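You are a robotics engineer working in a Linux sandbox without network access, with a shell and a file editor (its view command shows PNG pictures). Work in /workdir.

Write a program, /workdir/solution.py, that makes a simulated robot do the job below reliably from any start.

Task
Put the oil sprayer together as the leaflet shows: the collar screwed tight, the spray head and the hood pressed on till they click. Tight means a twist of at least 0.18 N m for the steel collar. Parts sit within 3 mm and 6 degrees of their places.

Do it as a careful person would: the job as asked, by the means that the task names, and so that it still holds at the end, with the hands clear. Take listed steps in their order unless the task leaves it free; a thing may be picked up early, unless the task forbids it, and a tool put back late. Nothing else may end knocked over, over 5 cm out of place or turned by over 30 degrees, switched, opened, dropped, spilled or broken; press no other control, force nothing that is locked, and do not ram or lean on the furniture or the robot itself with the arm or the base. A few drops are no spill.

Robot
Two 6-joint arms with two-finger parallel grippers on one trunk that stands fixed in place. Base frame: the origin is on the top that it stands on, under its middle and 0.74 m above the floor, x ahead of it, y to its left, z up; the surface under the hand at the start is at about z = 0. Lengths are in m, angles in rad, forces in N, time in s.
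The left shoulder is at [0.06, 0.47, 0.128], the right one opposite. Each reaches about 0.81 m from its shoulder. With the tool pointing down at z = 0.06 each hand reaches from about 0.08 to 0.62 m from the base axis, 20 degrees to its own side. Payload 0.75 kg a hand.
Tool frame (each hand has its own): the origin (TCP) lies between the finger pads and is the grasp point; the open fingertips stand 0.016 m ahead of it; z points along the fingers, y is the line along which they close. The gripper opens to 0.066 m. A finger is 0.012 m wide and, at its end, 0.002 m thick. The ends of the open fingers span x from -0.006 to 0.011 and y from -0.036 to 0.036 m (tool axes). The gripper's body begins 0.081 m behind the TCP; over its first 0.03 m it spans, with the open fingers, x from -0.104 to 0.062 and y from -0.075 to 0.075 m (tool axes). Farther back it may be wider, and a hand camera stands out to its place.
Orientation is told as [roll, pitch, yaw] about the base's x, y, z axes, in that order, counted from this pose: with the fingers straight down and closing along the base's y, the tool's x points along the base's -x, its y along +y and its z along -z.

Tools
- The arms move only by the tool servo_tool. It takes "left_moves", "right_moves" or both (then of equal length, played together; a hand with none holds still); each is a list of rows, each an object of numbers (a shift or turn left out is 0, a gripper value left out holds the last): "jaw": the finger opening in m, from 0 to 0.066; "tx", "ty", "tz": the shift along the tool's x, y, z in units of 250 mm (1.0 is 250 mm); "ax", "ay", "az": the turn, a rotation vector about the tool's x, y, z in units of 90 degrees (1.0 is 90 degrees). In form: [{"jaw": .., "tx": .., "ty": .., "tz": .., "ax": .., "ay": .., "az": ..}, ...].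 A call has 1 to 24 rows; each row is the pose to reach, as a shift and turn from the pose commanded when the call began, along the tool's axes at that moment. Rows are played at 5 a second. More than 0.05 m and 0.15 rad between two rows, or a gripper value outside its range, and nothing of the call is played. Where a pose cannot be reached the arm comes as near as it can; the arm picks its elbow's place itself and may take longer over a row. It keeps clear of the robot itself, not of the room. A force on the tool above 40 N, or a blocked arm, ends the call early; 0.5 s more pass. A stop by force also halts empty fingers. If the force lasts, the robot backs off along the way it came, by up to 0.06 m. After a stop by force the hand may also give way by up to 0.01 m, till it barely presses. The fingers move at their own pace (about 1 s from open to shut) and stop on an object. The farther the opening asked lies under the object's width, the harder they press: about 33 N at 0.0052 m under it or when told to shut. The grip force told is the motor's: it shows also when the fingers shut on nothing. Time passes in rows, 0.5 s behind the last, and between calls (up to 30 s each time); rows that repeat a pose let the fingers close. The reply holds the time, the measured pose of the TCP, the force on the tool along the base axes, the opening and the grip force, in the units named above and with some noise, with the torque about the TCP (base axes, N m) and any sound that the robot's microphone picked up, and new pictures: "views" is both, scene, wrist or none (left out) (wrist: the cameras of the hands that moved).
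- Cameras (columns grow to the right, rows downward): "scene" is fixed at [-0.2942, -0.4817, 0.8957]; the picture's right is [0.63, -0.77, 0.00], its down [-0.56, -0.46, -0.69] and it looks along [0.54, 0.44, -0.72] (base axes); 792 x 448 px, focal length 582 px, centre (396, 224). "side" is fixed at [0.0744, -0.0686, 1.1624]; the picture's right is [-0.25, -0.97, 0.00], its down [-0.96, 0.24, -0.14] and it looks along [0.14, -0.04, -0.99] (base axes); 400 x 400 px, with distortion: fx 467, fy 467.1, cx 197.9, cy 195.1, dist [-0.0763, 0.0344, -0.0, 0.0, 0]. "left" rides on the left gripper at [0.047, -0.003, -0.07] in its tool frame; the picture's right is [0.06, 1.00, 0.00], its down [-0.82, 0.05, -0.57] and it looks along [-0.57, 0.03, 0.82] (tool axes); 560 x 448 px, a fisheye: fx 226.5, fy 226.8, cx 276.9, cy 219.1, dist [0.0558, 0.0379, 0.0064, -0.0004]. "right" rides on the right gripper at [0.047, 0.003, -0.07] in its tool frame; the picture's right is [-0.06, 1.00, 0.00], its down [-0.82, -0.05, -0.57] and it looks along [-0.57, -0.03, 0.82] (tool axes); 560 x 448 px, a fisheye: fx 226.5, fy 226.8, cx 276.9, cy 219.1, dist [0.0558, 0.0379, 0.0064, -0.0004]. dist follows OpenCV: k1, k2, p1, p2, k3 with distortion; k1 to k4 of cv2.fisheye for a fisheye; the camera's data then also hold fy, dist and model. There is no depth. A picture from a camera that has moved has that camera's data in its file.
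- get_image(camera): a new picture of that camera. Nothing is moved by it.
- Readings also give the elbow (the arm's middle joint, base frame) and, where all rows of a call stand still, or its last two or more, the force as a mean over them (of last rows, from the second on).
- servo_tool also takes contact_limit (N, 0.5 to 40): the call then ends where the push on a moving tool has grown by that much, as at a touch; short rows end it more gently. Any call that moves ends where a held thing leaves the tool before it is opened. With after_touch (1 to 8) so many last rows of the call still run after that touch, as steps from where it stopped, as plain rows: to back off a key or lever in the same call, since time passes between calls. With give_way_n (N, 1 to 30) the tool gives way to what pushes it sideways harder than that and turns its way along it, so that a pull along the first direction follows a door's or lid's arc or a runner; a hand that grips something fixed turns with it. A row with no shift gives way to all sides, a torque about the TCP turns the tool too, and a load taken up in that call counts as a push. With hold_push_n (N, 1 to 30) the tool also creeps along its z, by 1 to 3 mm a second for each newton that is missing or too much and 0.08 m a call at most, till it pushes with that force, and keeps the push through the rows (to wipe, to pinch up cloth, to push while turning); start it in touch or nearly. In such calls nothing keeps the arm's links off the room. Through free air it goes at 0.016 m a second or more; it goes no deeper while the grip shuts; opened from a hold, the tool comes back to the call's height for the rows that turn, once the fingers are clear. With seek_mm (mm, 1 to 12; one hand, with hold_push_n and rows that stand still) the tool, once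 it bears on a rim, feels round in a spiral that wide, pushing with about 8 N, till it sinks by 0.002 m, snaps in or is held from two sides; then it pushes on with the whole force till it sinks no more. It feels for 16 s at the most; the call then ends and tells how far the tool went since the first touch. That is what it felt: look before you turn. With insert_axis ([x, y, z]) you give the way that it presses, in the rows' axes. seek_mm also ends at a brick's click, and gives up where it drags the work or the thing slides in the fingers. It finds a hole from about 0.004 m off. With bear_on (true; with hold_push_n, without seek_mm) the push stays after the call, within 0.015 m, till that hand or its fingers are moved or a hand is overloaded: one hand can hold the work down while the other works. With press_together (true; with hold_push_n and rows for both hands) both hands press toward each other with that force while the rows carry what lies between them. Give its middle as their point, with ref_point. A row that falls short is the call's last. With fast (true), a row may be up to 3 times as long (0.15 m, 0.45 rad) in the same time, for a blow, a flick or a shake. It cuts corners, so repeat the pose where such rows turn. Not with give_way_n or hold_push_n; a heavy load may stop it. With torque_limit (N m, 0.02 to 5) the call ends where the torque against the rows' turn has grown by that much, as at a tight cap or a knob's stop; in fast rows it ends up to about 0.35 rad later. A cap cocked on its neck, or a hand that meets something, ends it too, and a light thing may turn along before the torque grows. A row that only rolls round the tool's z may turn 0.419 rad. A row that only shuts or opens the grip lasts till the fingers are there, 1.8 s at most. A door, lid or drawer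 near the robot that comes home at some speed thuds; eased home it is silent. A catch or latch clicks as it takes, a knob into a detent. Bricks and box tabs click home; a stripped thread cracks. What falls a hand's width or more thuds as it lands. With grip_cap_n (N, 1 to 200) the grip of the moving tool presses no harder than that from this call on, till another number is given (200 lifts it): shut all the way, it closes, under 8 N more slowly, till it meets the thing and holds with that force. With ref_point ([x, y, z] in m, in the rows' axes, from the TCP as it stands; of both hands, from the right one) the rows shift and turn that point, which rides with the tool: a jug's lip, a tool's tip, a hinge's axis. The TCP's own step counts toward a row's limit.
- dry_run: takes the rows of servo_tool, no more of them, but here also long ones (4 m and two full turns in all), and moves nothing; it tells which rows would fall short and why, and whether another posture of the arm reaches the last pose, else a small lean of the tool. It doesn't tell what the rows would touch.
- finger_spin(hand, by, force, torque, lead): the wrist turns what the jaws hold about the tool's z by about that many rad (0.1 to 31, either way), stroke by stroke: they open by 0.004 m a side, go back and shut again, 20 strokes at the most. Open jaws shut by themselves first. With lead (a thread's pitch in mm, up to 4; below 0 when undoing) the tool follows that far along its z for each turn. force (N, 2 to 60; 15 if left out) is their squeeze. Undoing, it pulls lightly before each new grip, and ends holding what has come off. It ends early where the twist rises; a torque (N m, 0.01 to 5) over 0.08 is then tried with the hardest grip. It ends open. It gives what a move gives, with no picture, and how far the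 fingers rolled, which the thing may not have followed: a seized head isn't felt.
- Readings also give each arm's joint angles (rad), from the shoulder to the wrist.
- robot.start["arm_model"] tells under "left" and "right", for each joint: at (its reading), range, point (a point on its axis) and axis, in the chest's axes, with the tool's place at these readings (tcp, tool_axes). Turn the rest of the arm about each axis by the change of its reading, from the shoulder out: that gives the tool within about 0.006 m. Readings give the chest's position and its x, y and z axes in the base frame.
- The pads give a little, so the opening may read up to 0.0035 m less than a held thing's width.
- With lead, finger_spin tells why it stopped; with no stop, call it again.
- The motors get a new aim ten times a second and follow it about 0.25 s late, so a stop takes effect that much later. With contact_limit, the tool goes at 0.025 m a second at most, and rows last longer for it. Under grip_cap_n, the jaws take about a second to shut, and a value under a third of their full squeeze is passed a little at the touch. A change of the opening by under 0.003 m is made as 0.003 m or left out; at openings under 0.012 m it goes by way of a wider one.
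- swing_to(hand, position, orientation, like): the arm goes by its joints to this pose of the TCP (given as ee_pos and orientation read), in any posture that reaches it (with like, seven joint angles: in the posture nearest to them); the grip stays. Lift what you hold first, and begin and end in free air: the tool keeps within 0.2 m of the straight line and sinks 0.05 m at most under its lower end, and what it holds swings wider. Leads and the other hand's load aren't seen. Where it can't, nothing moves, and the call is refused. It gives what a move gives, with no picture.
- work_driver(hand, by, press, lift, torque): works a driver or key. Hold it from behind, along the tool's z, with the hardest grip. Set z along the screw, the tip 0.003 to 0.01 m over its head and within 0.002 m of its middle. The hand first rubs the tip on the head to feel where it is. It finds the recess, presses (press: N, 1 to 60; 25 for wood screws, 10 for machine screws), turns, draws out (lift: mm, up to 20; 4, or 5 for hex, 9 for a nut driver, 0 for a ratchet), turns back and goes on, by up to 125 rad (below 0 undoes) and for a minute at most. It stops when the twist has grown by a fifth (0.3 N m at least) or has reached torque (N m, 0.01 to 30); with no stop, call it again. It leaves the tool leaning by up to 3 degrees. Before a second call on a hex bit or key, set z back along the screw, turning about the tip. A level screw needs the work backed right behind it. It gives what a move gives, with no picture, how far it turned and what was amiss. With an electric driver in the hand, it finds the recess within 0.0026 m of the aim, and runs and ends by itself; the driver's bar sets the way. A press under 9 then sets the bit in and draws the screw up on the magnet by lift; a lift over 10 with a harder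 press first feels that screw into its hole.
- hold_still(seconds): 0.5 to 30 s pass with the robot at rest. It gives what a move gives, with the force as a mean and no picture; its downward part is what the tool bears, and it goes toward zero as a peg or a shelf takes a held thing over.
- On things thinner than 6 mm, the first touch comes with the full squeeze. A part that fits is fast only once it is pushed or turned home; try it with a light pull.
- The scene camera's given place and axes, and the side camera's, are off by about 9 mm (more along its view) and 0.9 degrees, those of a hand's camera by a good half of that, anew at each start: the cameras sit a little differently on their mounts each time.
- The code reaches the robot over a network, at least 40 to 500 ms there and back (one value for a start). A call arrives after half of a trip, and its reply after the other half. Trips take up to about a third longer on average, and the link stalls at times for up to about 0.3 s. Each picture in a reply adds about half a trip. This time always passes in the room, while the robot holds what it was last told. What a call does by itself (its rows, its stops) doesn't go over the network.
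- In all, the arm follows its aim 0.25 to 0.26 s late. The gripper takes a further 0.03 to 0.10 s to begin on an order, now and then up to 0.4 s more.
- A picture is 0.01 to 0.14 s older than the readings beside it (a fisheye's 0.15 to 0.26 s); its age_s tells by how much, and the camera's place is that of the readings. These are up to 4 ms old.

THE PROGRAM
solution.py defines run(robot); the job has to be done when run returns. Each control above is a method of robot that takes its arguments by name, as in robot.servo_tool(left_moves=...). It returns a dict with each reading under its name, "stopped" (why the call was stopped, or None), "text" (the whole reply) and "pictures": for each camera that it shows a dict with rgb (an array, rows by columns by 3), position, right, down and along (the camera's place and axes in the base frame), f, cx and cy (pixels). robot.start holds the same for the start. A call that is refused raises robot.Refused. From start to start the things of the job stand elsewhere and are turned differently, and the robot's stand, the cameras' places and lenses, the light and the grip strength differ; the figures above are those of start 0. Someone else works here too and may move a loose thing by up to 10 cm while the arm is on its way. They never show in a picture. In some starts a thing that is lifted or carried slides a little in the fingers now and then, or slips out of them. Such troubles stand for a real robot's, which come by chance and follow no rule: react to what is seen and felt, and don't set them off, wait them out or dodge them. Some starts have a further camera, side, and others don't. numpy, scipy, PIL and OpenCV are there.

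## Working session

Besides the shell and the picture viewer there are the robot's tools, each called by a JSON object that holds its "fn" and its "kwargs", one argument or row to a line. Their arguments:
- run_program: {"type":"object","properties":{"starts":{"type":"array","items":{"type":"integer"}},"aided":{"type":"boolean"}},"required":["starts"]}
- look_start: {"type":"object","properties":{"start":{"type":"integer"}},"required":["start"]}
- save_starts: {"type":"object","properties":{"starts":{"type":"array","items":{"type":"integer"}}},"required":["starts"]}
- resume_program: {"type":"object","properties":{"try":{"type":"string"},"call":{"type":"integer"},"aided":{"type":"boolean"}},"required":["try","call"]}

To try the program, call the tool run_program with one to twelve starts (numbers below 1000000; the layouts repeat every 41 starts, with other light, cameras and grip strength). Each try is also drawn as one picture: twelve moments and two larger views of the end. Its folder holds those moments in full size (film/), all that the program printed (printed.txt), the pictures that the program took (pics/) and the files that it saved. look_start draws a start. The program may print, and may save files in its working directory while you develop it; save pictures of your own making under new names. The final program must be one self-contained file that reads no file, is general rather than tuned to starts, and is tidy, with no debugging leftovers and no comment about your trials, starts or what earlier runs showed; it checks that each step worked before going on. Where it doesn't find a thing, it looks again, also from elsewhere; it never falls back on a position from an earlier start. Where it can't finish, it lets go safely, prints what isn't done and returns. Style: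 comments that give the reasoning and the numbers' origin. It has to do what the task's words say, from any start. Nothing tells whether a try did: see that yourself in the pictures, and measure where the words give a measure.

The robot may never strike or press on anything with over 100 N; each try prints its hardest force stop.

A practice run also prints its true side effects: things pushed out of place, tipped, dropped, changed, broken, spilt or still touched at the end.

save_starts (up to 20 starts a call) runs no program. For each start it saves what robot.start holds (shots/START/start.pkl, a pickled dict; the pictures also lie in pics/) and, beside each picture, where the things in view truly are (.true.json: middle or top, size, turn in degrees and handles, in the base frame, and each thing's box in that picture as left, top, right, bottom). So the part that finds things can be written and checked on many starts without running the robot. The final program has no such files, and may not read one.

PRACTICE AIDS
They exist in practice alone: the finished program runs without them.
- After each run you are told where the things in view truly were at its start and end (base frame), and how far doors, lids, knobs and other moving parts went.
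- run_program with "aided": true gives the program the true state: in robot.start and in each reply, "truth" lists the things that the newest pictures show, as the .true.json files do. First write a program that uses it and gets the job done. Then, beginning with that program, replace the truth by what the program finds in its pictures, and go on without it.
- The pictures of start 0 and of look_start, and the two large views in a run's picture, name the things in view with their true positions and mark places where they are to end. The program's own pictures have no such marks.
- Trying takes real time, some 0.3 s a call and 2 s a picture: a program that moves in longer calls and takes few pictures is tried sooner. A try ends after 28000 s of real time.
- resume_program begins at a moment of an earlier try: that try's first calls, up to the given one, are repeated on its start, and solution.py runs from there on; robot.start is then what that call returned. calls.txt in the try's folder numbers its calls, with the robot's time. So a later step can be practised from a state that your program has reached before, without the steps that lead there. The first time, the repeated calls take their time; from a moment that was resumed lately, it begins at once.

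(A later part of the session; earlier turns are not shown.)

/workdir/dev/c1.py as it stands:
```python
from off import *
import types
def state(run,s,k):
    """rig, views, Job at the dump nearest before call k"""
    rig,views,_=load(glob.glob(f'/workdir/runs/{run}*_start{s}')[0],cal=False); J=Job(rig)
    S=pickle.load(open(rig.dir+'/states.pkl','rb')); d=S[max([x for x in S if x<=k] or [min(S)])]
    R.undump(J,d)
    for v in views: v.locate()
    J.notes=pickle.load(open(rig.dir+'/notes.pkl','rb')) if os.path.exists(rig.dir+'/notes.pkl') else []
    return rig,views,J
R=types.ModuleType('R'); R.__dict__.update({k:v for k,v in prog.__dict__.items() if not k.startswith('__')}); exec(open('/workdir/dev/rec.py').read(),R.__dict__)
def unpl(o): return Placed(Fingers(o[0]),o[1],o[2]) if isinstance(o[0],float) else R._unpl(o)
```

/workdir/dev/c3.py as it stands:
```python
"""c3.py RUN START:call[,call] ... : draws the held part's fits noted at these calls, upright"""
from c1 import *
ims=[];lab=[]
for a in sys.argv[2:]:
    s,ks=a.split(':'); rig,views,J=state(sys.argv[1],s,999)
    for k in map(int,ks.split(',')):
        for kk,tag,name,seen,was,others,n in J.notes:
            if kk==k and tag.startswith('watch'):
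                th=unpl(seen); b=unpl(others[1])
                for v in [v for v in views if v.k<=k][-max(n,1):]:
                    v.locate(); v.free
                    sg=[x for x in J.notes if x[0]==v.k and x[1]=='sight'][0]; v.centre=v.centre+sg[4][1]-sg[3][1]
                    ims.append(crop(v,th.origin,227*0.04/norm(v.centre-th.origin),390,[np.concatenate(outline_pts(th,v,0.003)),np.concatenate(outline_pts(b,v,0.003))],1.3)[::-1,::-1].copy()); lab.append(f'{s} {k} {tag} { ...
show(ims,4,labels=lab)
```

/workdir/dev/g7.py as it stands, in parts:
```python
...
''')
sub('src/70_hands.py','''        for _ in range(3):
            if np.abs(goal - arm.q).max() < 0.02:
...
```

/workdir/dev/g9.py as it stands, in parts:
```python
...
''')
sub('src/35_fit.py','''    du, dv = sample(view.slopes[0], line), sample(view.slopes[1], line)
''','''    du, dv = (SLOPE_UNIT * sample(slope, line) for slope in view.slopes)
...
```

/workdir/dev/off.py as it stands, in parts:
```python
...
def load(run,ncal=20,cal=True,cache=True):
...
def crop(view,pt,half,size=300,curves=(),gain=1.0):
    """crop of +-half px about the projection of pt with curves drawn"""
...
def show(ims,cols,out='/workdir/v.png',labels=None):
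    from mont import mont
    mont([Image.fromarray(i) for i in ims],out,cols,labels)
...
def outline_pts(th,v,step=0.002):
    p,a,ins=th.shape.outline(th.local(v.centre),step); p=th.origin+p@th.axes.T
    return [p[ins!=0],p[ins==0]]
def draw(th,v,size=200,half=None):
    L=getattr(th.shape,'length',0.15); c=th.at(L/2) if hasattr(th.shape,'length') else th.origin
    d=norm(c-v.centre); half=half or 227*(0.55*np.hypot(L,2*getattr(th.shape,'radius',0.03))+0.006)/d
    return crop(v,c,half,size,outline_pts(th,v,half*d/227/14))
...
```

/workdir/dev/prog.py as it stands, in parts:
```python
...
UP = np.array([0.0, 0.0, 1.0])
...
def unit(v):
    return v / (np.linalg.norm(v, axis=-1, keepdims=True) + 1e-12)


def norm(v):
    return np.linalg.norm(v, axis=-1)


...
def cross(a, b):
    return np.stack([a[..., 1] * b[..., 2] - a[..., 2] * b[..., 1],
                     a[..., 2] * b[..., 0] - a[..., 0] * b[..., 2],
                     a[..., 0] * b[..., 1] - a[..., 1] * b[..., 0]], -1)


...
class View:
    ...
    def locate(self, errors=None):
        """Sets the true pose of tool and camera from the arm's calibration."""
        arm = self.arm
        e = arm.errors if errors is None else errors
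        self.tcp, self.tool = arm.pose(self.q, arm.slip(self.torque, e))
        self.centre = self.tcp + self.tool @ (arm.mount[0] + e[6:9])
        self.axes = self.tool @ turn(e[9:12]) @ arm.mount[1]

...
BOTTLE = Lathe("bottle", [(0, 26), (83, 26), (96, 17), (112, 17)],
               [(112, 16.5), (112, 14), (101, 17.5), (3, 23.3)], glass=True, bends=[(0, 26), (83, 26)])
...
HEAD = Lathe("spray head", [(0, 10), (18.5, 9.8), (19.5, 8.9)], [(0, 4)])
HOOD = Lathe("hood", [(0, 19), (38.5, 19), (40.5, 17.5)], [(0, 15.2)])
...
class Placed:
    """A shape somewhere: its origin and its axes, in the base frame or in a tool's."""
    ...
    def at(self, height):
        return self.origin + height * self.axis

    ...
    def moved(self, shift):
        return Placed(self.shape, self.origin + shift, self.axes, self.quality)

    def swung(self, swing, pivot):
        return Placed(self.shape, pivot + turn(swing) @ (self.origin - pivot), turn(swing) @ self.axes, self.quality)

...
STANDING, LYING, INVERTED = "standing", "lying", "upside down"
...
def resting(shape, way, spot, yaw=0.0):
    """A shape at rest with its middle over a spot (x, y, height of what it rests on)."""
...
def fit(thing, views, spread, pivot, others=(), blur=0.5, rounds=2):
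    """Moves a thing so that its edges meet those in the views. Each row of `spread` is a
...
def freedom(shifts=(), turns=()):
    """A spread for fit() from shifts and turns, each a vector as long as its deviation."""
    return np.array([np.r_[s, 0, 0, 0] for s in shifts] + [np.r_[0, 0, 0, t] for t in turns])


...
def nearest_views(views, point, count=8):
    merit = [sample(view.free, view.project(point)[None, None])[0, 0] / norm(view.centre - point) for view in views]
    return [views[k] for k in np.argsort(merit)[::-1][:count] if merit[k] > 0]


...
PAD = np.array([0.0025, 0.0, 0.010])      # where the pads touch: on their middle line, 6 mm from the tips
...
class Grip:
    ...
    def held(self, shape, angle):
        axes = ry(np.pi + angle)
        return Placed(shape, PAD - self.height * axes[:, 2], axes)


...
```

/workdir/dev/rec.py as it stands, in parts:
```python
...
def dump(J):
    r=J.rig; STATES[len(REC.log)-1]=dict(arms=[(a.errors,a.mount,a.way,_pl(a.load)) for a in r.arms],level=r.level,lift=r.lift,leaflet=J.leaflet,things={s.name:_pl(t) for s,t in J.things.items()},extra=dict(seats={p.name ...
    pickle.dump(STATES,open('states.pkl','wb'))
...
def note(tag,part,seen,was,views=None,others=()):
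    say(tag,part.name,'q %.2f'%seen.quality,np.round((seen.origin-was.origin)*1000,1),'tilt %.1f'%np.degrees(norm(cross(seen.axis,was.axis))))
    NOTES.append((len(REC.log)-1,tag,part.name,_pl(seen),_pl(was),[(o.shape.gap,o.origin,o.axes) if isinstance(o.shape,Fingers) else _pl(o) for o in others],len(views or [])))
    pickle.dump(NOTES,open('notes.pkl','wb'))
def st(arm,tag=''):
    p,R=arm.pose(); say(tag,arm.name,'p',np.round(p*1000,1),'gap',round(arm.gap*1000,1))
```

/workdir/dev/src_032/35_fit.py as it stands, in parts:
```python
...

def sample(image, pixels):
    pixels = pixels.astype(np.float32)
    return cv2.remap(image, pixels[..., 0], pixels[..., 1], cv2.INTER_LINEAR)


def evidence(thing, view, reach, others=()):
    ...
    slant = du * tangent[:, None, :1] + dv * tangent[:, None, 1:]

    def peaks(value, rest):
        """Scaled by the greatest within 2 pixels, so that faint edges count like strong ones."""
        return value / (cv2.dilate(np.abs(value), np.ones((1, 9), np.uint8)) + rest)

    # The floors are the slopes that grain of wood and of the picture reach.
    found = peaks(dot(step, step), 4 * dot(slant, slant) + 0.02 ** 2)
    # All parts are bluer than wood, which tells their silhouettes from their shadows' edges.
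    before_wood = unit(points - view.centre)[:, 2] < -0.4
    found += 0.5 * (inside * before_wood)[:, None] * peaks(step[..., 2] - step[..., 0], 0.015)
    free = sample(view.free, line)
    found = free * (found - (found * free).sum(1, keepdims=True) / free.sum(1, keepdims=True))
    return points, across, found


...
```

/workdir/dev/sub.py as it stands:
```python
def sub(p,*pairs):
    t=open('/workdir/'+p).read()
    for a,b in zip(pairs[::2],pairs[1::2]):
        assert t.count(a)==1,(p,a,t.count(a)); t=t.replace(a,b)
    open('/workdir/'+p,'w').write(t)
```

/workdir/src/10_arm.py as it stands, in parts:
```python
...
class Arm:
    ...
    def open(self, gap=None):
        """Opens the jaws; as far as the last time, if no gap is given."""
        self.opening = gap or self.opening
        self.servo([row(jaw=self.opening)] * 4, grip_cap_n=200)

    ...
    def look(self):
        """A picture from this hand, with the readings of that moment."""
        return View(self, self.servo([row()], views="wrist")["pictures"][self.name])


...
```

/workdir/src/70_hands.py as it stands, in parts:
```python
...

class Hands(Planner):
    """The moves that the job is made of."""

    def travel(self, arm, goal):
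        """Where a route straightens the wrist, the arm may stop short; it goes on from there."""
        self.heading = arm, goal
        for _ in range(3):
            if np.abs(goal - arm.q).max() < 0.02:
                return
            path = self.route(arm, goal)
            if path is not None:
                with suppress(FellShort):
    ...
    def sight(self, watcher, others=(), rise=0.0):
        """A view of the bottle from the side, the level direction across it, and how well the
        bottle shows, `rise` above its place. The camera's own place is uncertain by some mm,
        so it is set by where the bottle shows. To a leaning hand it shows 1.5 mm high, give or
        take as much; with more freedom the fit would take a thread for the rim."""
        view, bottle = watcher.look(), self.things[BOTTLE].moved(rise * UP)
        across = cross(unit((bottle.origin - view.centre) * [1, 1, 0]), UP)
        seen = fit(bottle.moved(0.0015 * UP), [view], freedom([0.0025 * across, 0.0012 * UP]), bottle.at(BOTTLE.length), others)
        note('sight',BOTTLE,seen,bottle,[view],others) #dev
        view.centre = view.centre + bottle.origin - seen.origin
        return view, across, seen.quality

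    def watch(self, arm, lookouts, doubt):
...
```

```bash
cd /workdir/dev; cat > t8.py <<'E'
from c1 import *
ims=[];lab=[]
rig,views,J=state('033',153,141)
ghost=resting(HEAD,LYING,np.array([0.1564,-0.0418,0]),0)
for th in (J.things[HOOD],J.things[HEAD],ghost):
    print(th.origin)
    for v in nearest_views(views[:20],th.middle): ims.append(draw(th,v,200)); lab.append(f'{v.k}')
show(ims,8,labels=lab)
show([views[k].rgb for k in (1,3,6,12,14,17)],3,'/workdir/w.png')
E
python3 t8.py;  sed -n '/^\[3[1-7].\]/p' ../runs/033_start153/out.txt | cut -c1-130
```

```text
[ 0.3583 -0.1563  0.0122]
[0.2235 0.0933 0.0103]
[ 0.1467 -0.0418  0.01  ]
[310] twist 0.47
[316] mount spray head cost 2.2 left 0.0125 [ 0.  0. -1.]
[321] down spray head q 0.27 [ 0.6  2.4 -0.6] tilt 0.0
[323] down spray head q 0.26 [-0.4  0.   0.6] tilt 0.0
[325] gripped left p [225.1  97.8  33.6] gap 19.9
[327] lookouts 0.8 2.4 cost 5.4 6.3
[330] sight bottle q 0.10 [-1.5 -1.5 -0.4] tilt 0.0
[334] sight bottle q 0.13 [ 2.6 -2.7  4.5] tilt 0.0
[334] fingers [-0.9  0.9 -2.1]
[334] watch2 spray head q 0.23 [-0.2 -0.3  2.6] tilt 1.2
[335] lower 0.149 [ -0.5   0.1 145.1] [ 0.6 -3.1 -4. ]
[340] settle failed [ -1.2044   0.0336  -0.9926 -12.8278  -1.9335   0.038 ]
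[340] poised [ -0.8   0.1 150.1]
[341] sight bottle q 0.13 [ 2.5 -2.6  4.2] tilt 0.0
[341] fingers [ 0.  -0.   0.5]
[341] watch1 spray head q 0.29 [0.2 0.2 0. ] tilt 0.2
[341] off 0.6
[346] settle failed [  0.7432  -0.426    1.1103 -19.3344  -8.5241   4.5078]
[346] poised [ -0.4  -0.7 150.1]
[347] lower 0.143 [ -0.3  -0.1 145. ] [  8.2 -18.7  13.8]
[348] lower 0.143 [ -0.2  -0.2 144.9] [  4.3 -10.6   8.5]
[349] press 12 False [ -1.2  -1.1 137.2] [ 2.  -6.9  5.8]
[350] press 19 False [  0.4   2.4 134.2] [ 2.6 -8.3  6.3]
[351] press 26 False [ -1.   -0.4 131.7] [-4.7 11.7 -6.6]
[353] sight bottle q 0.08 [ 2.2 -2.3  2.1] tilt 0.0
[357] sight bottle q 0.10 [-1.  -1.  -0.2] tilt 0.0
[357] fingers [ 0.1 -0.3  0.7]
[357] watch2 spray head q 0.20 [ 1.   1.2 -3.5] tilt 1.5
[358] lower 0.149 [ -1.2  -0.2 144.1] [-1.5  3.9 -4.2]
[359] poised [  0.2   0.6 148.7]
[360] sight bottle q 0.10 [-1.  -1.  -0.2] tilt 0.0
[360] fingers [-0.3 -0.3 -1.2]
[360] watch1 spray head q 0.13 [ 0.4  0.4 -0.3] tilt 0.7
[360] off 0.7
[360] poised [  0.3   0.6 147.6]
[361] lower 0.143 [ -0.6  -0.2 142.4] [ 0.4 -1.8 -0.5]
[362] press 12 False [  0.6  -2.1 136.2] [ 2.1 -5.  -1. ]
[363] press 19 False [ -0.9   1.5 135.5] [-2.   3.4 -3.8]
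[364] press 26 False [  0.5   0.9 131.5] [  4.8 -13.3   1.8]
[366] sight bottle q 0.10 [-0.6 -0.7 -0.1] tilt 0.0
[370] sight bottle q 0.15 [ 1.6 -1.7  4.8] tilt 0.0
[370] fingers [-0.6 -1.6  0.3]
[370] watch2 spray head q 0.06 [-1.7 -1.3 -2.5] tilt 0.8
[370] TROUBLE the spray head is not seen between the fingers
```

View /workdir/v.png

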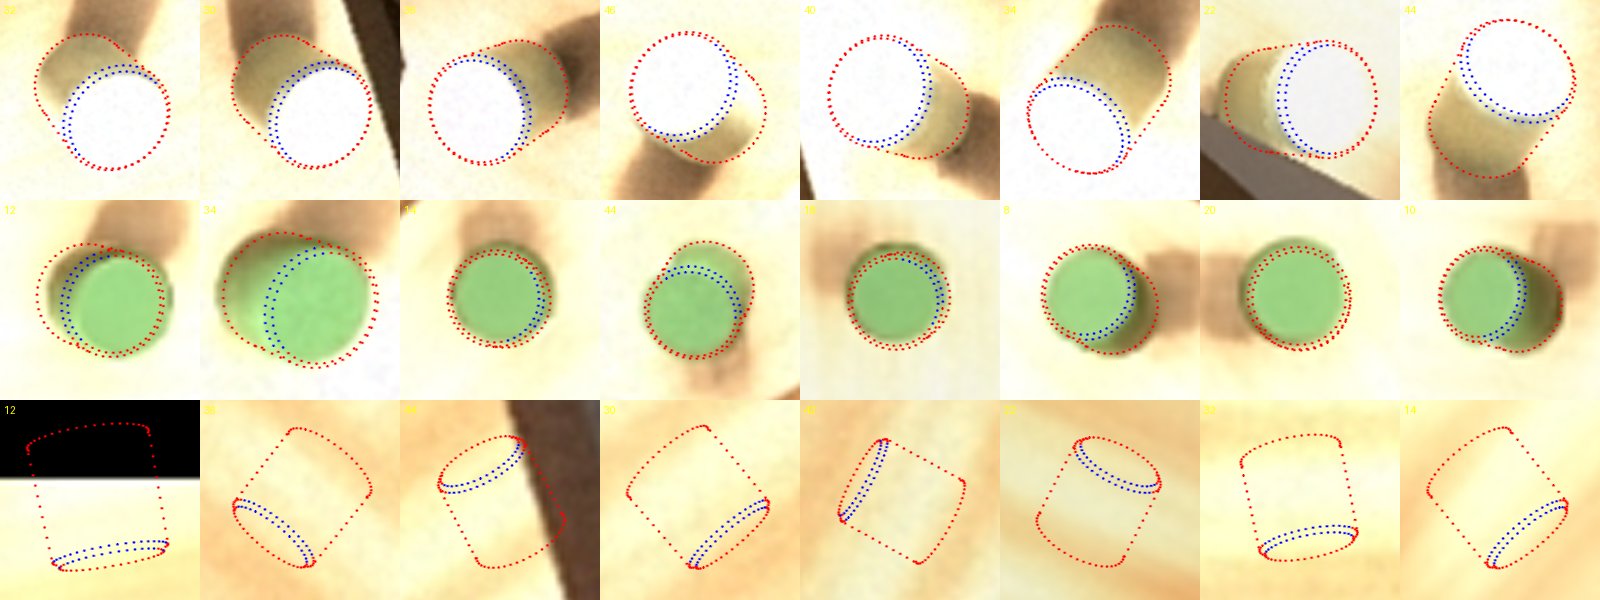

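View /workdir/w.png

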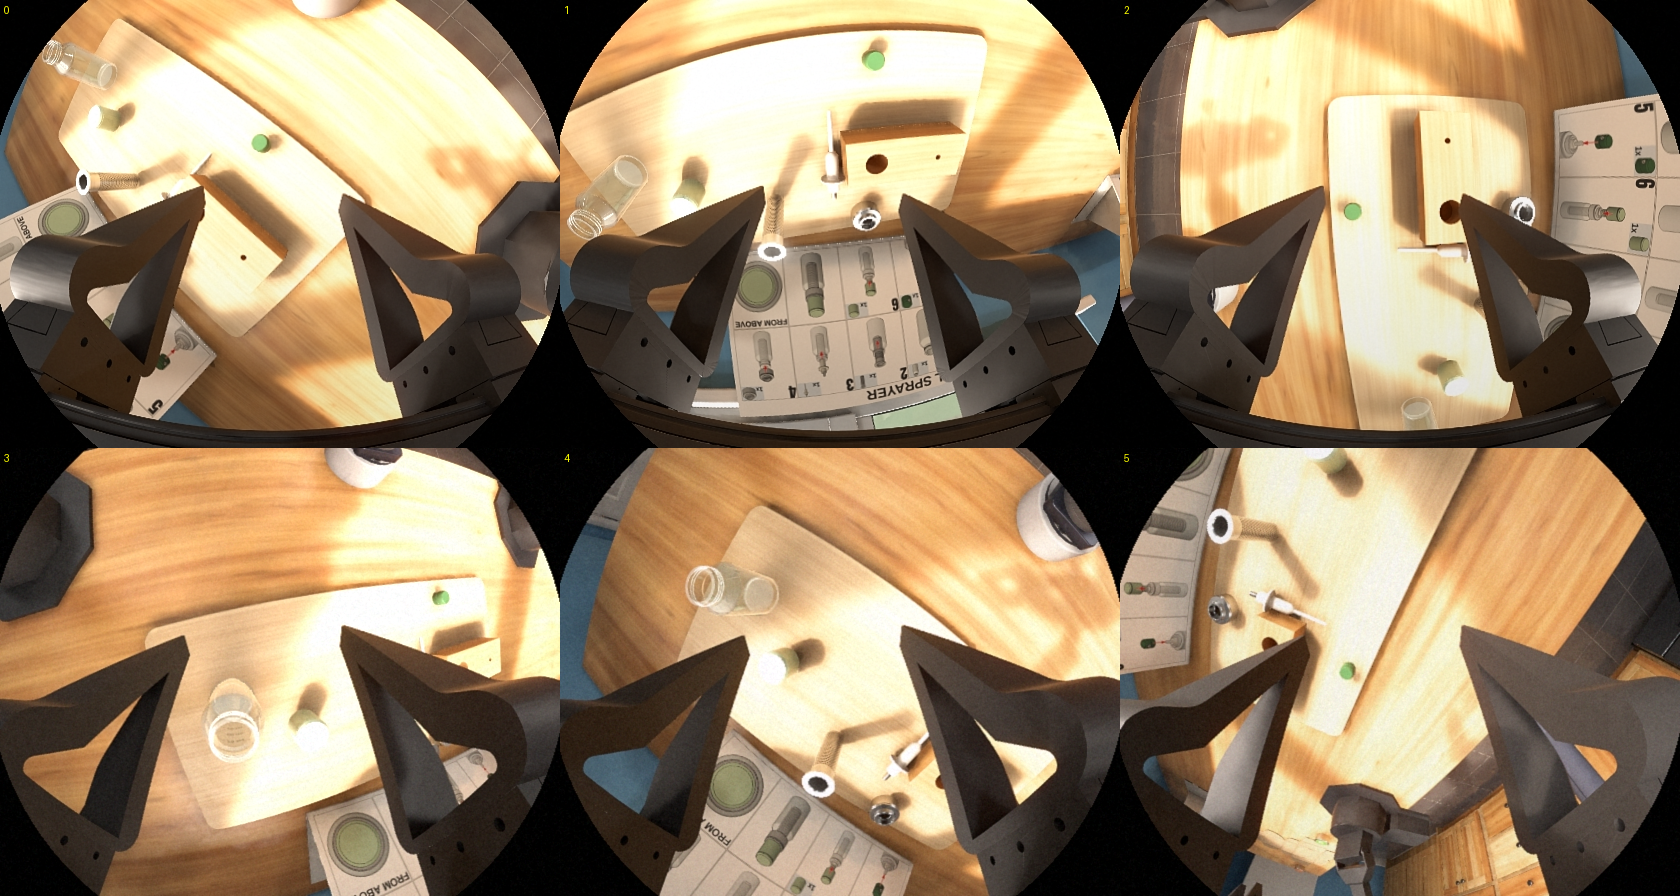

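```bash
cd /workdir/dev; python3 c3.py 033 153:334,341,357,360,370,$(grep "watch. spray" ../runs/033_start153/out.txt | tail -2 | sed -E 's/\[([0-9]+)\].*/\1/' | tr '\n' ',' | sed 's/,$//'); sed -n '/^\[42[2-9]\]/,/^\[445\]/p' ../runs/033_start153/out.txt | cut -c1-130
```

```text
[422] down spray head q 0.25 [ 0.2 -1.   0. ] tilt 0.0
[424] down spray head q 0.25 [-0.  0.  0.] tilt 0.0
[428] gripped left p [224.9 114.8  34.6] gap 19.2
[430] lookouts 1.2 2.2 cost 6.0 5.4
[432] sight bottle q 0.14 [ 2.8 -1.1  1.6] tilt 0.0
[435] sight bottle q 0.08 [0.3 0.2 1.4] tilt 0.0
[435] fingers [-0.2 -0.5 -3.4]
[435] watch2 spray head q 0.16 [-0.2  0.5  5.2] tilt 2.1
[436] lower 0.149 [  0.2  -0.  146.6] [  7.9 -15.8   5. ]
[436] poised [  0.2  -0.  146.6]
[437] sight bottle q 0.09 [0.  0.  1.5] tilt 0.0
[437] fingers [ 0.4  0.3 -0.4]
[437] watch1 spray head q 0.27 [ 0.1 -0.1 -0. ] tilt 0.2
[437] off 0.9
[438] poised [  0.1   0.1 148.9]
[439] lower 0.143 [ -0.1   0.7 145.3] [ 0.   4.4 -4.3]
[440] lower 0.143 [  0.   -0.8 145.8] [  4.3 -10.8   5.6]
[441]    #441 servo_tool stopped=None  {'heard': 'snap'}
[441] press 12 True [  0.1  -0.7 137. ] [ 2.2 -6.4  3.5]
[444] sight bottle q 0.10 [-0.9 -0.6  1. ] tilt 0.0
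[445] sight bottle q 0.07 [1.4 0.9 2.3] tilt 0.0
```

View /workdir/v.png

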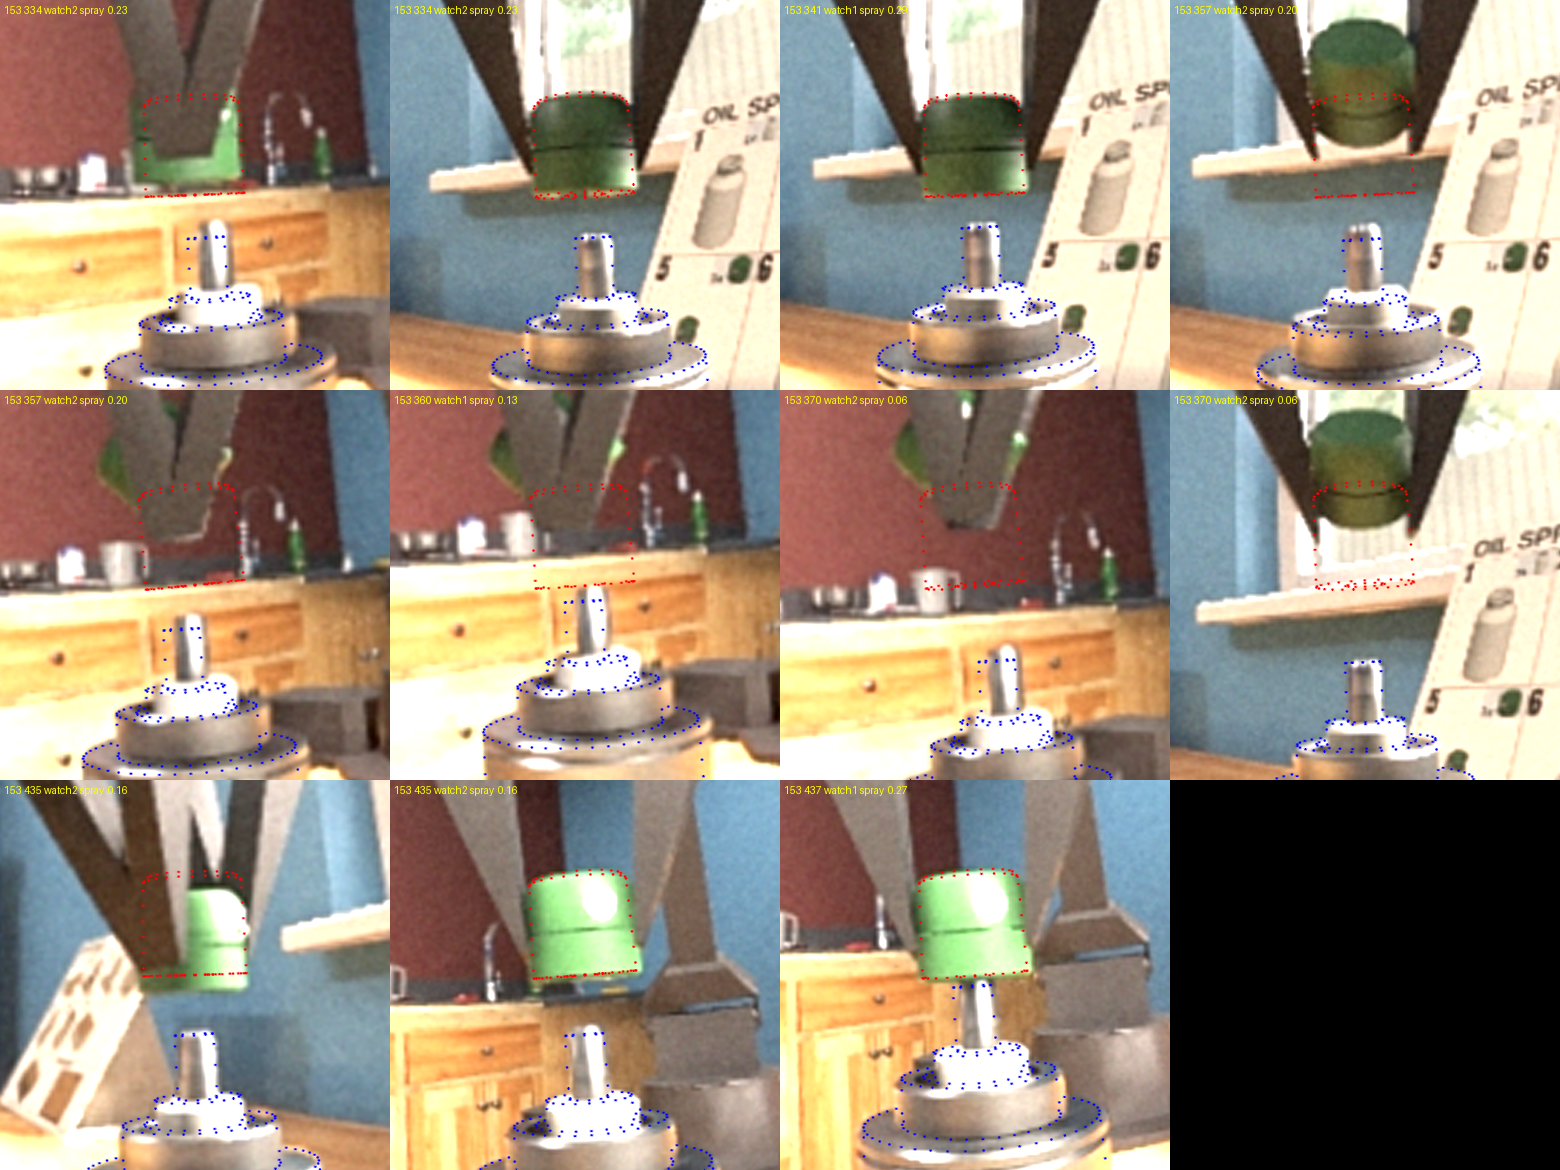

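```bash
cd /workdir/dev; cat > t9.py <<'E'
from c1 import *
import copy,gc
out=[]
for d in sorted(glob.glob('/workdir/runs/03*_start*')+glob.glob('/workdir/runs/027_start*'))[int(sys.argv[1])::2]:
    run,s=d.split('/')[-1].split('_start')
    try: rig,views,J=state(run,s,999)
    except Exception as e: continue
    N=J.notes; V={v.k:v for v in views}; seenk=set()
    for i,(k,tag,name,seen,was,others,n) in enumerate(N):
        if tag=='watch2':
            vs=[v for v in views if v.k<=k][-2:]; item=[]
            for v in vs:
                v.locate(); v.free; w=copy.copy(v); w.arm=None; w.free=np.uint8(w.free)
                sg=[x for x in N if x[0]==v.k and x[1]=='sight'][0]; item.append((w,sg[3],sg[4],sg[5]))
            out.append((run+'_'+s,k,name,seen,was,others,item))
    del rig,views,J,V; gc.collect()
pickle.dump(out,open(f'/tmp/sights{sys.argv[1]}.pkl','wb')); print(len(out))
E
rm /tmp/head.pkl; (python3 t9.py 0 &  python3 t9.py 1; wait); ls -la /tmp/sights*
cat > t10.py <<'E'
from c1 import *
D=pickle.load(open(f'/tmp/sights{sys.argv[1]}.pkl','rb'))
class Top:
    def __init__(s,st,h): s.st,s.h,s.length=st,h,st.length
    def outline(s,eye,step):
        o=s.st.outline(eye,step); k=o[0][:,2]>s.h; return [x[k] for x in o]
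res=[]
B=BOTTLE.rings.copy(); bends=BOTTLE.bends.copy()
for name,k,part,seen,was,others,item in D:
    for v,ss,sw,so in item:
        v.free=np.float32(v.free); b=unpl(sw); oth=[unpl(o) for o in so]; L=b.shape.length
        out=unit((b.origin-v.centre)*[1,1,0]); across=cross(out,UP); top=b.at(L); r=[]
        T=Top(b.shape,L-0.05)
        def rep(s):
            d=s.at(L)-top; ray=unit(top-v.centre); d=d-ray*(d@ray); q=fit(Placed(T,s.origin,s.axes),[v],freedom([1e-6*across,1e-6*UP]),top,oth,rounds=1).quality
            r.append([d@across*1e3,d[2]*1e3,s.quality,q])
        f=lambda sh,tu=(): fit(b.moved(0.0015*UP),[v],freedom(sh,tu),top,oth)
        BOTTLE.rings,BOTTLE.bends=B[2:],bends[:0]; rep(f([0.0025*across,0.0012*UP]))
        BOTTLE.rings,BOTTLE.bends=B,bends; s1=f([0.0025*across,0.0012*UP]); rep(s1)
        rep(f([0.0025*across,0.0015*UP,0.0025*out],[0.012*out]))
        rep(fit(Placed(T,b.origin+0.0015*UP,b.axes),[v],freedom([0.0025*across,0.0018*UP]),top,oth))
        rep(fit(Placed(T,s1.origin,s1.axes),[v],freedom([0.001*across,0.0015*UP]),top,oth))
        res.append((name,v.k,part,np.array(r))); del v.slopes; v.free=np.uint8(v.free)
pickle.dump(res,open(f'/tmp/res{sys.argv[1]}.pkl','wb'))
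E
(python3 t10.py 0 &  python3 t10.py 1; wait); cat > t11.py <<'E'
import pickle,numpy as np
np.set_printoptions(precision=2,suppress=True,linewidth=200)
R=sum([pickle.load(open(f'/tmp/res{i}.pkl','rb')) for i in (0,1)],[])
for part in ('filter tube','pump','collar','spray head','hood'):
    A=np.array([r[3] for r in R if r[2]==part]); best=A[np.arange(len(A)),A[:,:,3].argmax(1)]
    d=A[:,:,:2]-best[:,None,:2]
    print(part,len(A),'\n  q',A[:,:,2].mean(0),'topq',A[:,:,3].mean(0)*10,'\n  lat rms',np.sqrt((d[...,0]**2).mean(0)),'>1',(abs(d[...,0])>1).sum(0),'z rms',np.sqrt((d[...,1]**2).mean(0)),'>2',(abs(d[...,1])>2).sum(0),'z mean',A[:,:,1].mean(0),'sd',A[:,:,1].std(0))
for r in R:
    if r[0]=='033_153' and r[2]=='spray head': print(r[1],r[3].tolist().__len__(),r[3].ravel())
E
python3 t11.py
```

```text
88
87
-rw-r--r-- 1 agent agent 174961139 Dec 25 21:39 /tmp/sights0.pkl
-rw-r--r-- 1 agent agent 176971804 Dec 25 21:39 /tmp/sights1.pkl
filter tube 76 
  q [0.18 0.18 0.19 0.19 0.19] topq [1.91 1.85 1.9  1.86 1.86] 
  lat rms [0.16 0.2  0.13 0.19 0.19] >1 [0 0 0 0 0] z rms [0.64 0.62 0.2  0.51 0.69] >2 [1 1 0 2 2] z mean [1.78 1.81 1.72 1.8  1.82] sd [1.03 1.02 1.08 1.18 1.07]
pump 66 
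  q [0.15 0.15 0.17 0.16 0.16] topq [1.62 1.58 1.61 1.61 1.6 ] 
  lat rms [0.15 0.15 0.15 0.12 0.13] >1 [0 0 0 0 0] z rms [0.49 0.66 0.56 0.05 0.6 ] >2 [1 2 2 0 2] z mean [1.65 1.75 1.64 1.59 1.74] sd [0.93 0.98 0.91 1.01 1.01]
collar 72 
  q [0.17 0.17 0.18 0.17 0.17] topq [1.69 1.68 1.75 1.74 1.73] 
  lat rms [0.37 0.37 0.24 0.1  0.25] >1 [2 2 1 0 1] z rms [0.4  0.45 0.23 0.22 0.23] >2 [0 1 0 0 0] z mean [1.33 1.33 1.26 1.28 1.29] sd [1.11 1.1  1.19 1.25 1.24]
spray head 72 
  q [0.15 0.15 0.16 0.15 0.15] topq [1.52 1.51 1.64 1.54 1.54] 
  lat rms [0.3  0.31 0.2  0.24 0.24] >1 [1 1 1 1 1] z rms [0.46 0.51 0.33 0.41 0.5 ] >2 [0 0 1 0 2] z mean [1.69 1.67 1.66 1.76 1.69] sd [1.14 1.1  0.98 1.16 1.19]
hood 64 
  q [0.15 0.15 0.16 0.15 0.15] topq [1.45 1.44 1.53 1.46 1.46] 
  lat rms [0.23 0.24 0.07 0.19 0.2 ] >1 [0 0 0 0 0] z rms [0.23 0.23 0.04 0.22 0.22] >2 [0 0 0 0 0] z mean [1.75 1.75 1.63 1.76 1.74] sd [0.91 0.91 0.87 0.92 0.94]
330 5 [-2.06 -0.43  0.11  0.11 -2.13 -0.41  0.1   0.11 -1.    1.38  0.17  0.19 -1.98 -0.53  0.11  0.11 -2.   -0.74  0.11  0.11]
334 5 [3.8  4.5  0.14 0.17 3.78 4.51 0.13 0.17 2.18 1.8  0.1  0.08 3.76 4.54 0.17 0.17 3.77 4.51 0.17 0.17]
353 5 [3.38 4.48 0.13 0.16 3.18 2.13 0.08 0.05 3.32 4.09 0.14 0.18 3.43 4.51 0.14 0.16 3.4  4.5  0.16 0.16]
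357 5 [-1.43 -0.29  0.1   0.1  -1.43 -0.22  0.1   0.1  -0.46  1.57  0.17  0.19  0.57  1.02  0.1   0.09 -1.42 -0.56  0.11  0.11]
366 5 [-0.7  -0.13  0.11  0.13 -0.93 -0.13  0.1   0.12 -0.1   1.09  0.17  0.19 -0.74 -0.19  0.13  0.13 -0.62 -0.33  0.12  0.12]
370 5 [2.34 4.57 0.14 0.15 2.34 4.77 0.15 0.15 2.32 4.19 0.18 0.18 2.29 4.64 0.15 0.15 2.34 4.77 0.15 0.15]
432 5 [2.97 1.54 0.14 0.14 3.01 1.55 0.14 0.14 2.86 2.1  0.15 0.16 2.93 1.54 0.14 0.14 3.   1.54 0.14 0.14]
435 5 [0.41 1.42 0.08 0.08 0.41 1.42 0.08 0.08 0.03 1.57 0.13 0.13 0.42 1.42 0.08 0.08 0.42 1.42 0.08 0.08]
```

```bash
cd /workdir/dev; rm -rf src_033; cp -r ../src src_033; python3 - <<'E'
from sub import sub
sub('src/70_hands.py',
'''        """A view of the bottle from the side, the level direction across it, and how well the
        bottle shows, `rise` above its place. The camera's own place is uncertain by some mm,
        so it is set by where the bottle shows. To a leaning hand it shows 1.5 mm high, give or
        take as much; with more freedom the fit would take a thread for the rim."""
        view, bottle = watcher.look(), self.things[BOTTLE].moved(rise * UP)
        across = cross(unit((bottle.origin - view.centre) * [1, 1, 0]), UP)
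        seen = fit(bottle.moved(0.0015 * UP), [view], freedom([0.0025 * across, 0.0012 * UP]), bottle.at(BOTTLE.length), others)
        note('sight',BOTTLE,seen,bottle,[view],others) #dev
        view.centre = view.centre + bottle.origin - seen.origin
        return view, across, seen.quality
''','''        """A view of the bottle from the side, the level direction across it, and how well the
        bottle shows, `rise` above its place. The camera's own place is uncertain by some mm,
        so it is set by where the bottle's top shows."""
        view, bottle = watcher.look(), self.things[BOTTLE].moved(rise * UP)
        seen = fit_side(bottle, view, others)
        note('sight',BOTTLE,seen,bottle,[view],others) #dev
        view.centre = view.centre + bottle.at(bottle.shape.length) - seen.at(bottle.shape.length)
        return view, unit(cross(bottle.origin - view.centre, UP)), seen.quality
''',
'''

class Hands(Planner):
''','''

def fit_side(bottle, view, others):
    """Fits the bottle in a view from the side. To a leaning hand it shows 1.5 mm high, give or
    take as much; with more freedom the fit would take a thread for the rim. The search over
    distance and the camera's roll as well can miss, so it also starts from one without them."""
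    ahead = unit((bottle.origin - view.centre) * [1, 1, 0])
    spread = freedom([0.0025 * cross(ahead, UP), 0.0013 * UP, 0.0025 * ahead], [0.012 * ahead])
    top, guess = bottle.at(bottle.shape.length), bottle.moved(0.0015 * UP)
    rough = fit(guess, [view], spread[:2], top, others)
    return max(fit(guess, [view], spread, top, others), fit(rough, [view], spread * [[0.5], [0.5], [1], [1]], top, others),
               key=lambda seen: seen.quality)


class Hands(Planner):
''')
sub('src/35_fit.py',
'''    # All parts are bluer than wood, which tells their silhouettes from their shadows' edges.
    before_wood = unit(points - view.centre)[:, 2] < -0.4
    found += 0.5 * (inside * before_wood)[:, None] * peaks(step[..., 2] - step[..., 0], 0.015)
''','''    # Colour tells a silhouette from other edges. The head is greener than all that is round
    # it, and the other parts are bluer than wood, unless the sun bleaches that.
    if thing.shape is HEAD:
        found = GW[0] * found + GW[1] * inside[:, None] * peaks(step @ [-0.5, 1, -0.5], GW[2])
    else:
        before_wood = unit(points - view.centre)[:, 2] < -0.4
        found += 0.5 * (inside * before_wood)[:, None] * peaks(step[..., 2] - step[..., 0], 0.015)
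''','''def sample(image''','''GW=[0.5,1,0.02]
def sample(image''')
E
cd ..; python3 build.py dev/rec.py dev/main.py; cd dev; cat > t12.py <<'E'
from c1 import *
D=[d for i in (0,1) for d in pickle.load(open(f'/tmp/sights{i}.pkl','rb')) if d[2]=='spray head']
pickle.dump(D,open('/tmp/heads.pkl','wb'))
E
python3 t12.py; cat > t13.py <<'E'
from c1 import *
D=pickle.load(open('/tmp/heads.pkl','rb')); D.sort(key=lambda d:d[:2]); ims=[]; lab=[]
VAR=[[1,0,0.02],[0.5,1,0.02],[0.5,1,0.04],[0.7,0.7,0.03]]
for name,k,part,seen,was,others,item in D:
    ws=[]; b0=unpl(item[0][2])
    for v,ss,sw,so in item:
        v.free=np.float32(v.free); b=unpl(sw); s=fit_side(b,v,[unpl(o) for o in so]); L=b.shape.length; v.centre=v.centre+b.at(L)-s.at(L); ws.append(v)
    f=unpl(item[1][3][0]); f1=unpl(others[0]); held=unpl(was).moved(f.origin-f1.origin); across=unit(cross(b.origin-ws[0].centre,UP)); doubt=.003
    f2=fit(f,ws,freedom([doubt*across,doubt*cross(across,UP),doubt*UP]),f.origin,[held]); held=held.moved(f2.origin-f.origin); axes=f.axes; pad=f2.origin+axes@PAD
    shifts=doubt*(axes*[.5,.12,.7]).T; turns=[3*doubt*axes[:,0],12*doubt*axes[:,1]]; o=[]; cs=[]
    for g in VAR:
        prog.GW[:]=g
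        fits=[fit(held.swung(axes@sw,pad),ws,freedom(shifts,turns),pad,[f2,b]) for sw in product((0,),(0,.12,-.12,.25,-.25),[0])]
        s=max(fits,key=lambda s:s.quality+.04*(s is fits[0])); d=(s.origin-held.origin)@axes*1e3
        o.append('q%.2f x%5.1f z%5.1f t%4.1f'%(s.quality,d[0],d[2],np.degrees(norm(cross(s.axis,held.axis))))); cs.append(s)
    print(name,k,' | '.join(o),flush=True)
    if norm(cs[0].origin-cs[1].origin)>0.0012:
        for v in ws: ims.append(crop(v,held.origin+0.005*UP,227*0.025/norm(v.centre-held.origin),260,[np.concatenate(outline_pts(c,v,0.003)) for c in cs[:2]],1.3)[::-1,::-1].copy()); lab.append(f'{name} {k}')
show(ims,6,labels=lab)
E
python3 t13.py
```

```text
027_122 301 q0.21 x  0.3 z  4.6 t 0.3 | q0.32 x  1.1 z -2.8 t 3.6 | q0.27 x  1.0 z -2.7 t 3.3 | q0.26 x  1.0 z -2.7 t 3.1
027_123 214 q0.22 x -0.7 z -2.2 t 0.4 | q0.48 x  1.6 z -2.4 t 1.1 | q0.40 x  1.5 z -2.4 t 1.1 | q0.38 x  1.7 z -2.3 t 1.0
027_124 269 q0.29 x -0.3 z -2.3 t 1.8 | q0.45 x -0.5 z -2.7 t 2.0 | q0.38 x -0.4 z -2.7 t 2.0 | q0.39 x -0.5 z -2.5 t 1.3
027_125 299 q0.20 x -3.2 z  2.4 t 0.2 | q0.37 x -2.7 z  2.2 t 0.1 | q0.32 x -2.7 z  2.2 t 0.2 | q0.31 x -2.9 z  2.3 t 0.1
027_127 226 q0.17 x  2.3 z -3.2 t 1.7 | q0.41 x  1.9 z -4.1 t 1.3 | q0.34 x  1.9 z -4.0 t 1.2 | q0.31 x  2.1 z -3.8 t 2.0
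027_128 301 q0.20 x  0.2 z -3.3 t 0.2 | q0.45 x -0.8 z -2.8 t 0.8 | q0.37 x -0.6 z -2.9 t 0.7 | q0.34 x -0.1 z -3.1 t 0.5
027_129 274 q0.19 x  1.3 z -3.7 t 1.2 | q0.36 x  1.0 z -4.2 t 1.1 | q0.30 x  1.0 z -4.1 t 1.0 | q0.28 x  1.0 z -4.0 t 0.8
030_130 276 q0.16 x  3.0 z -3.6 t 0.6 | q0.43 x  2.9 z -3.8 t 0.3 | q0.36 x  3.0 z -3.8 t 0.3 | q0.33 x  3.0 z -3.8 t 0.4
030_131 228 q0.27 x  0.2 z -0.5 t 0.8 | q0.45 x  0.4 z -0.5 t 1.4 | q0.38 x  0.4 z -0.5 t 1.4 | q0.38 x  0.4 z -0.5 t 1.3
030_132 232 q0.25 x  1.1 z  1.0 t 0.5 | q0.52 x  1.0 z  1.0 t 0.8 | q0.45 x  1.1 z  1.0 t 0.8 | q0.42 x  1.2 z  1.1 t 0.7
030_138 251 q0.32 x  1.5 z -3.1 t 0.6 | q0.51 x  1.3 z -3.2 t 0.9 | q0.44 x  1.4 z -3.2 t 1.0 | q0.44 x  1.4 z -3.2 t 1.0
031_133 286 q0.16 x  1.0 z -1.4 t 0.7 | q0.35 x  0.5 z -1.6 t 0.7 | q0.28 x  0.6 z -1.6 t 0.6 | q0.27 x  0.7 z -1.5 t 0.6
031_134 223 q0.28 x  0.4 z -2.6 t 0.3 | q0.41 x  0.4 z -2.5 t 0.2 | q0.36 x  0.5 z -2.5 t 0.3 | q0.36 x  0.5 z -2.5 t 0.3
031_135 287 q0.28 x  1.8 z -2.7 t 2.8 | q0.48 x  2.0 z -2.8 t 2.1 | q0.40 x  1.9 z -2.8 t 2.1 | q0.40 x  1.8 z -2.8 t 2.5
031_136 353 q0.16 x  1.5 z -7.1 t 7.2 | q0.36 x  1.5 z -6.0 t 0.3 | q0.30 x  1.6 z -6.1 t 0.4 | q0.28 x  1.0 z -6.3 t 1.4
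031_136 420 q0.18 x  1.2 z -4.9 t 0.6 | q0.45 x  1.3 z -5.2 t 0.8 | q0.38 x  1.6 z -5.2 t 0.7 | q0.35 x  1.6 z -5.1 t 0.7
031_137 290 q0.12 x  0.8 z -1.0 t 2.7 | q0.30 x  0.9 z -1.4 t 2.1 | q0.25 x  0.9 z -1.4 t 1.9 | q0.22 x  0.8 z -1.3 t 1.9
031_139 233 q0.24 x  0.8 z -1.7 t 1.5 | q0.36 x -1.4 z -1.8 t 1.3 | q0.32 x -0.4 z -1.9 t 0.9 | q0.31 x  0.3 z -1.8 t 1.2
031_140 247 q0.13 x  2.0 z  2.1 t 0.2 | q0.37 x  4.5 z -6.2 t 2.3 | q0.30 x  4.3 z -6.2 t 2.3 | q0.28 x  4.3 z -6.5 t 2.6
032_141 233 q0.27 x -0.8 z  1.9 t 1.5 | q0.44 x -1.0 z  1.7 t 1.9 | q0.38 x -1.0 z  1.8 t 1.9 | q0.38 x -1.0 z  1.9 t 2.3
032_142 233 q0.26 x  0.6 z -1.0 t 2.8 | q0.42 x -0.1 z -1.6 t 2.1 | q0.35 x  0.1 z -1.6 t 1.7 | q0.34 x  0.4 z -1.4 t 2.3
032_143 220 q0.20 x  0.8 z  1.0 t 1.8 | q0.35 x  1.0 z  1.0 t 1.7 | q0.28 x  1.0 z  1.0 t 1.6 | q0.30 x  0.9 z  1.0 t 1.7
032_144 233 q0.27 x -0.5 z -1.1 t 1.8 | q0.41 x -1.3 z -1.4 t 1.2 | q0.35 x -1.1 z -1.4 t 1.4 | q0.36 x -0.9 z -1.2 t 2.2
032_145 234 q0.20 x  1.0 z -0.7 t 1.1 | q0.51 x  1.0 z -0.6 t 0.4 | q0.43 x  1.0 z -0.6 t 0.5 | q0.40 x  1.2 z -0.5 t 0.5
032_146 249 q0.08 x  1.8 z  2.4 t 2.2 | q0.22 x  1.5 z  0.8 t 0.4 | q0.18 x  1.4 z  0.7 t 0.2 | q0.16 x  1.5 z  1.0 t 0.2
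032_147 287 q0.24 x  0.5 z -1.1 t 0.6 | q0.42 x  2.4 z -1.5 t 2.9 | q0.35 x  2.4 z -1.5 t 2.7 | q0.34 x  2.3 z -1.4 t 2.5
033_148 390 q0.26 x  1.7 z -2.3 t 3.7 | q0.49 x  2.1 z -2.1 t 2.1 | q0.41 x  2.1 z -2.1 t 2.3 | q0.40 x  2.0 z -2.2 t 2.6
033_149 228 q0.27 x -0.8 z -0.5 t 1.2 | q0.48 x -1.1 z -0.7 t 1.1 | q0.41 x -1.0 z -0.7 t 0.9 | q0.40 x -1.0 z -0.6 t 0.9
033_150 249 q0.29 x  1.4 z  1.4 t 0.2 | q0.42 x  1.2 z  1.3 t 0.4 | q0.37 x  1.3 z  1.3 t 0.3 | q0.37 x  1.3 z  1.3 t 0.1
033_151 280 q0.18 x  0.0 z -0.5 t 2.8 | q0.39 x  1.7 z -1.7 t 1.8 | q0.32 x  1.4 z -1.7 t 1.8 | q0.30 x  1.4 z -1.7 t 2.0
033_152 291 q0.26 x  0.2 z -0.5 t 1.7 | q0.41 x  0.1 z -0.6 t 2.2 | q0.36 x  0.1 z -0.6 t 2.0 | q0.36 x  0.1 z -0.6 t 2.0
033_153 334 q0.15 x -0.7 z -2.7 t 1.9 | q0.39 x  1.4 z -2.8 t 0.4 | q0.33 x  1.4 z -2.8 t 0.3 | q0.30 x  1.4 z -2.8 t 0.3
033_153 357 q0.27 x -0.5 z  3.7 t 0.0 | q0.27 x  4.7 z -9.5 t13.5 | q0.23 x  4.5 z -9.7 t15.1 | q0.21 x  4.5 z -9.7 t15.1
033_153 370 q0.10 x  1.7 z  3.7 t16.1 | q0.13 x  2.5 z -7.2 t 8.9 | q0.07 x  1.0 z -6.9 t 2.8 | q0.06 x  1.3 z -6.8 t 3.4
033_153 435 q0.16 x  0.6 z -1.2 t 0.7 | q0.26 x -0.9 z -3.8 t 0.5 | q0.22 x -0.7 z -3.9 t 0.3 | q0.19 x -0.6 z -4.0 t 0.2
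033_154 230 q0.23 x -1.5 z -0.6 t 2.0 | q0.40 x  1.3 z -1.9 t 2.5 | q0.34 x  1.1 z -1.9 t 2.6 | q0.33 x  0.3 z -1.9 t 3.3
```

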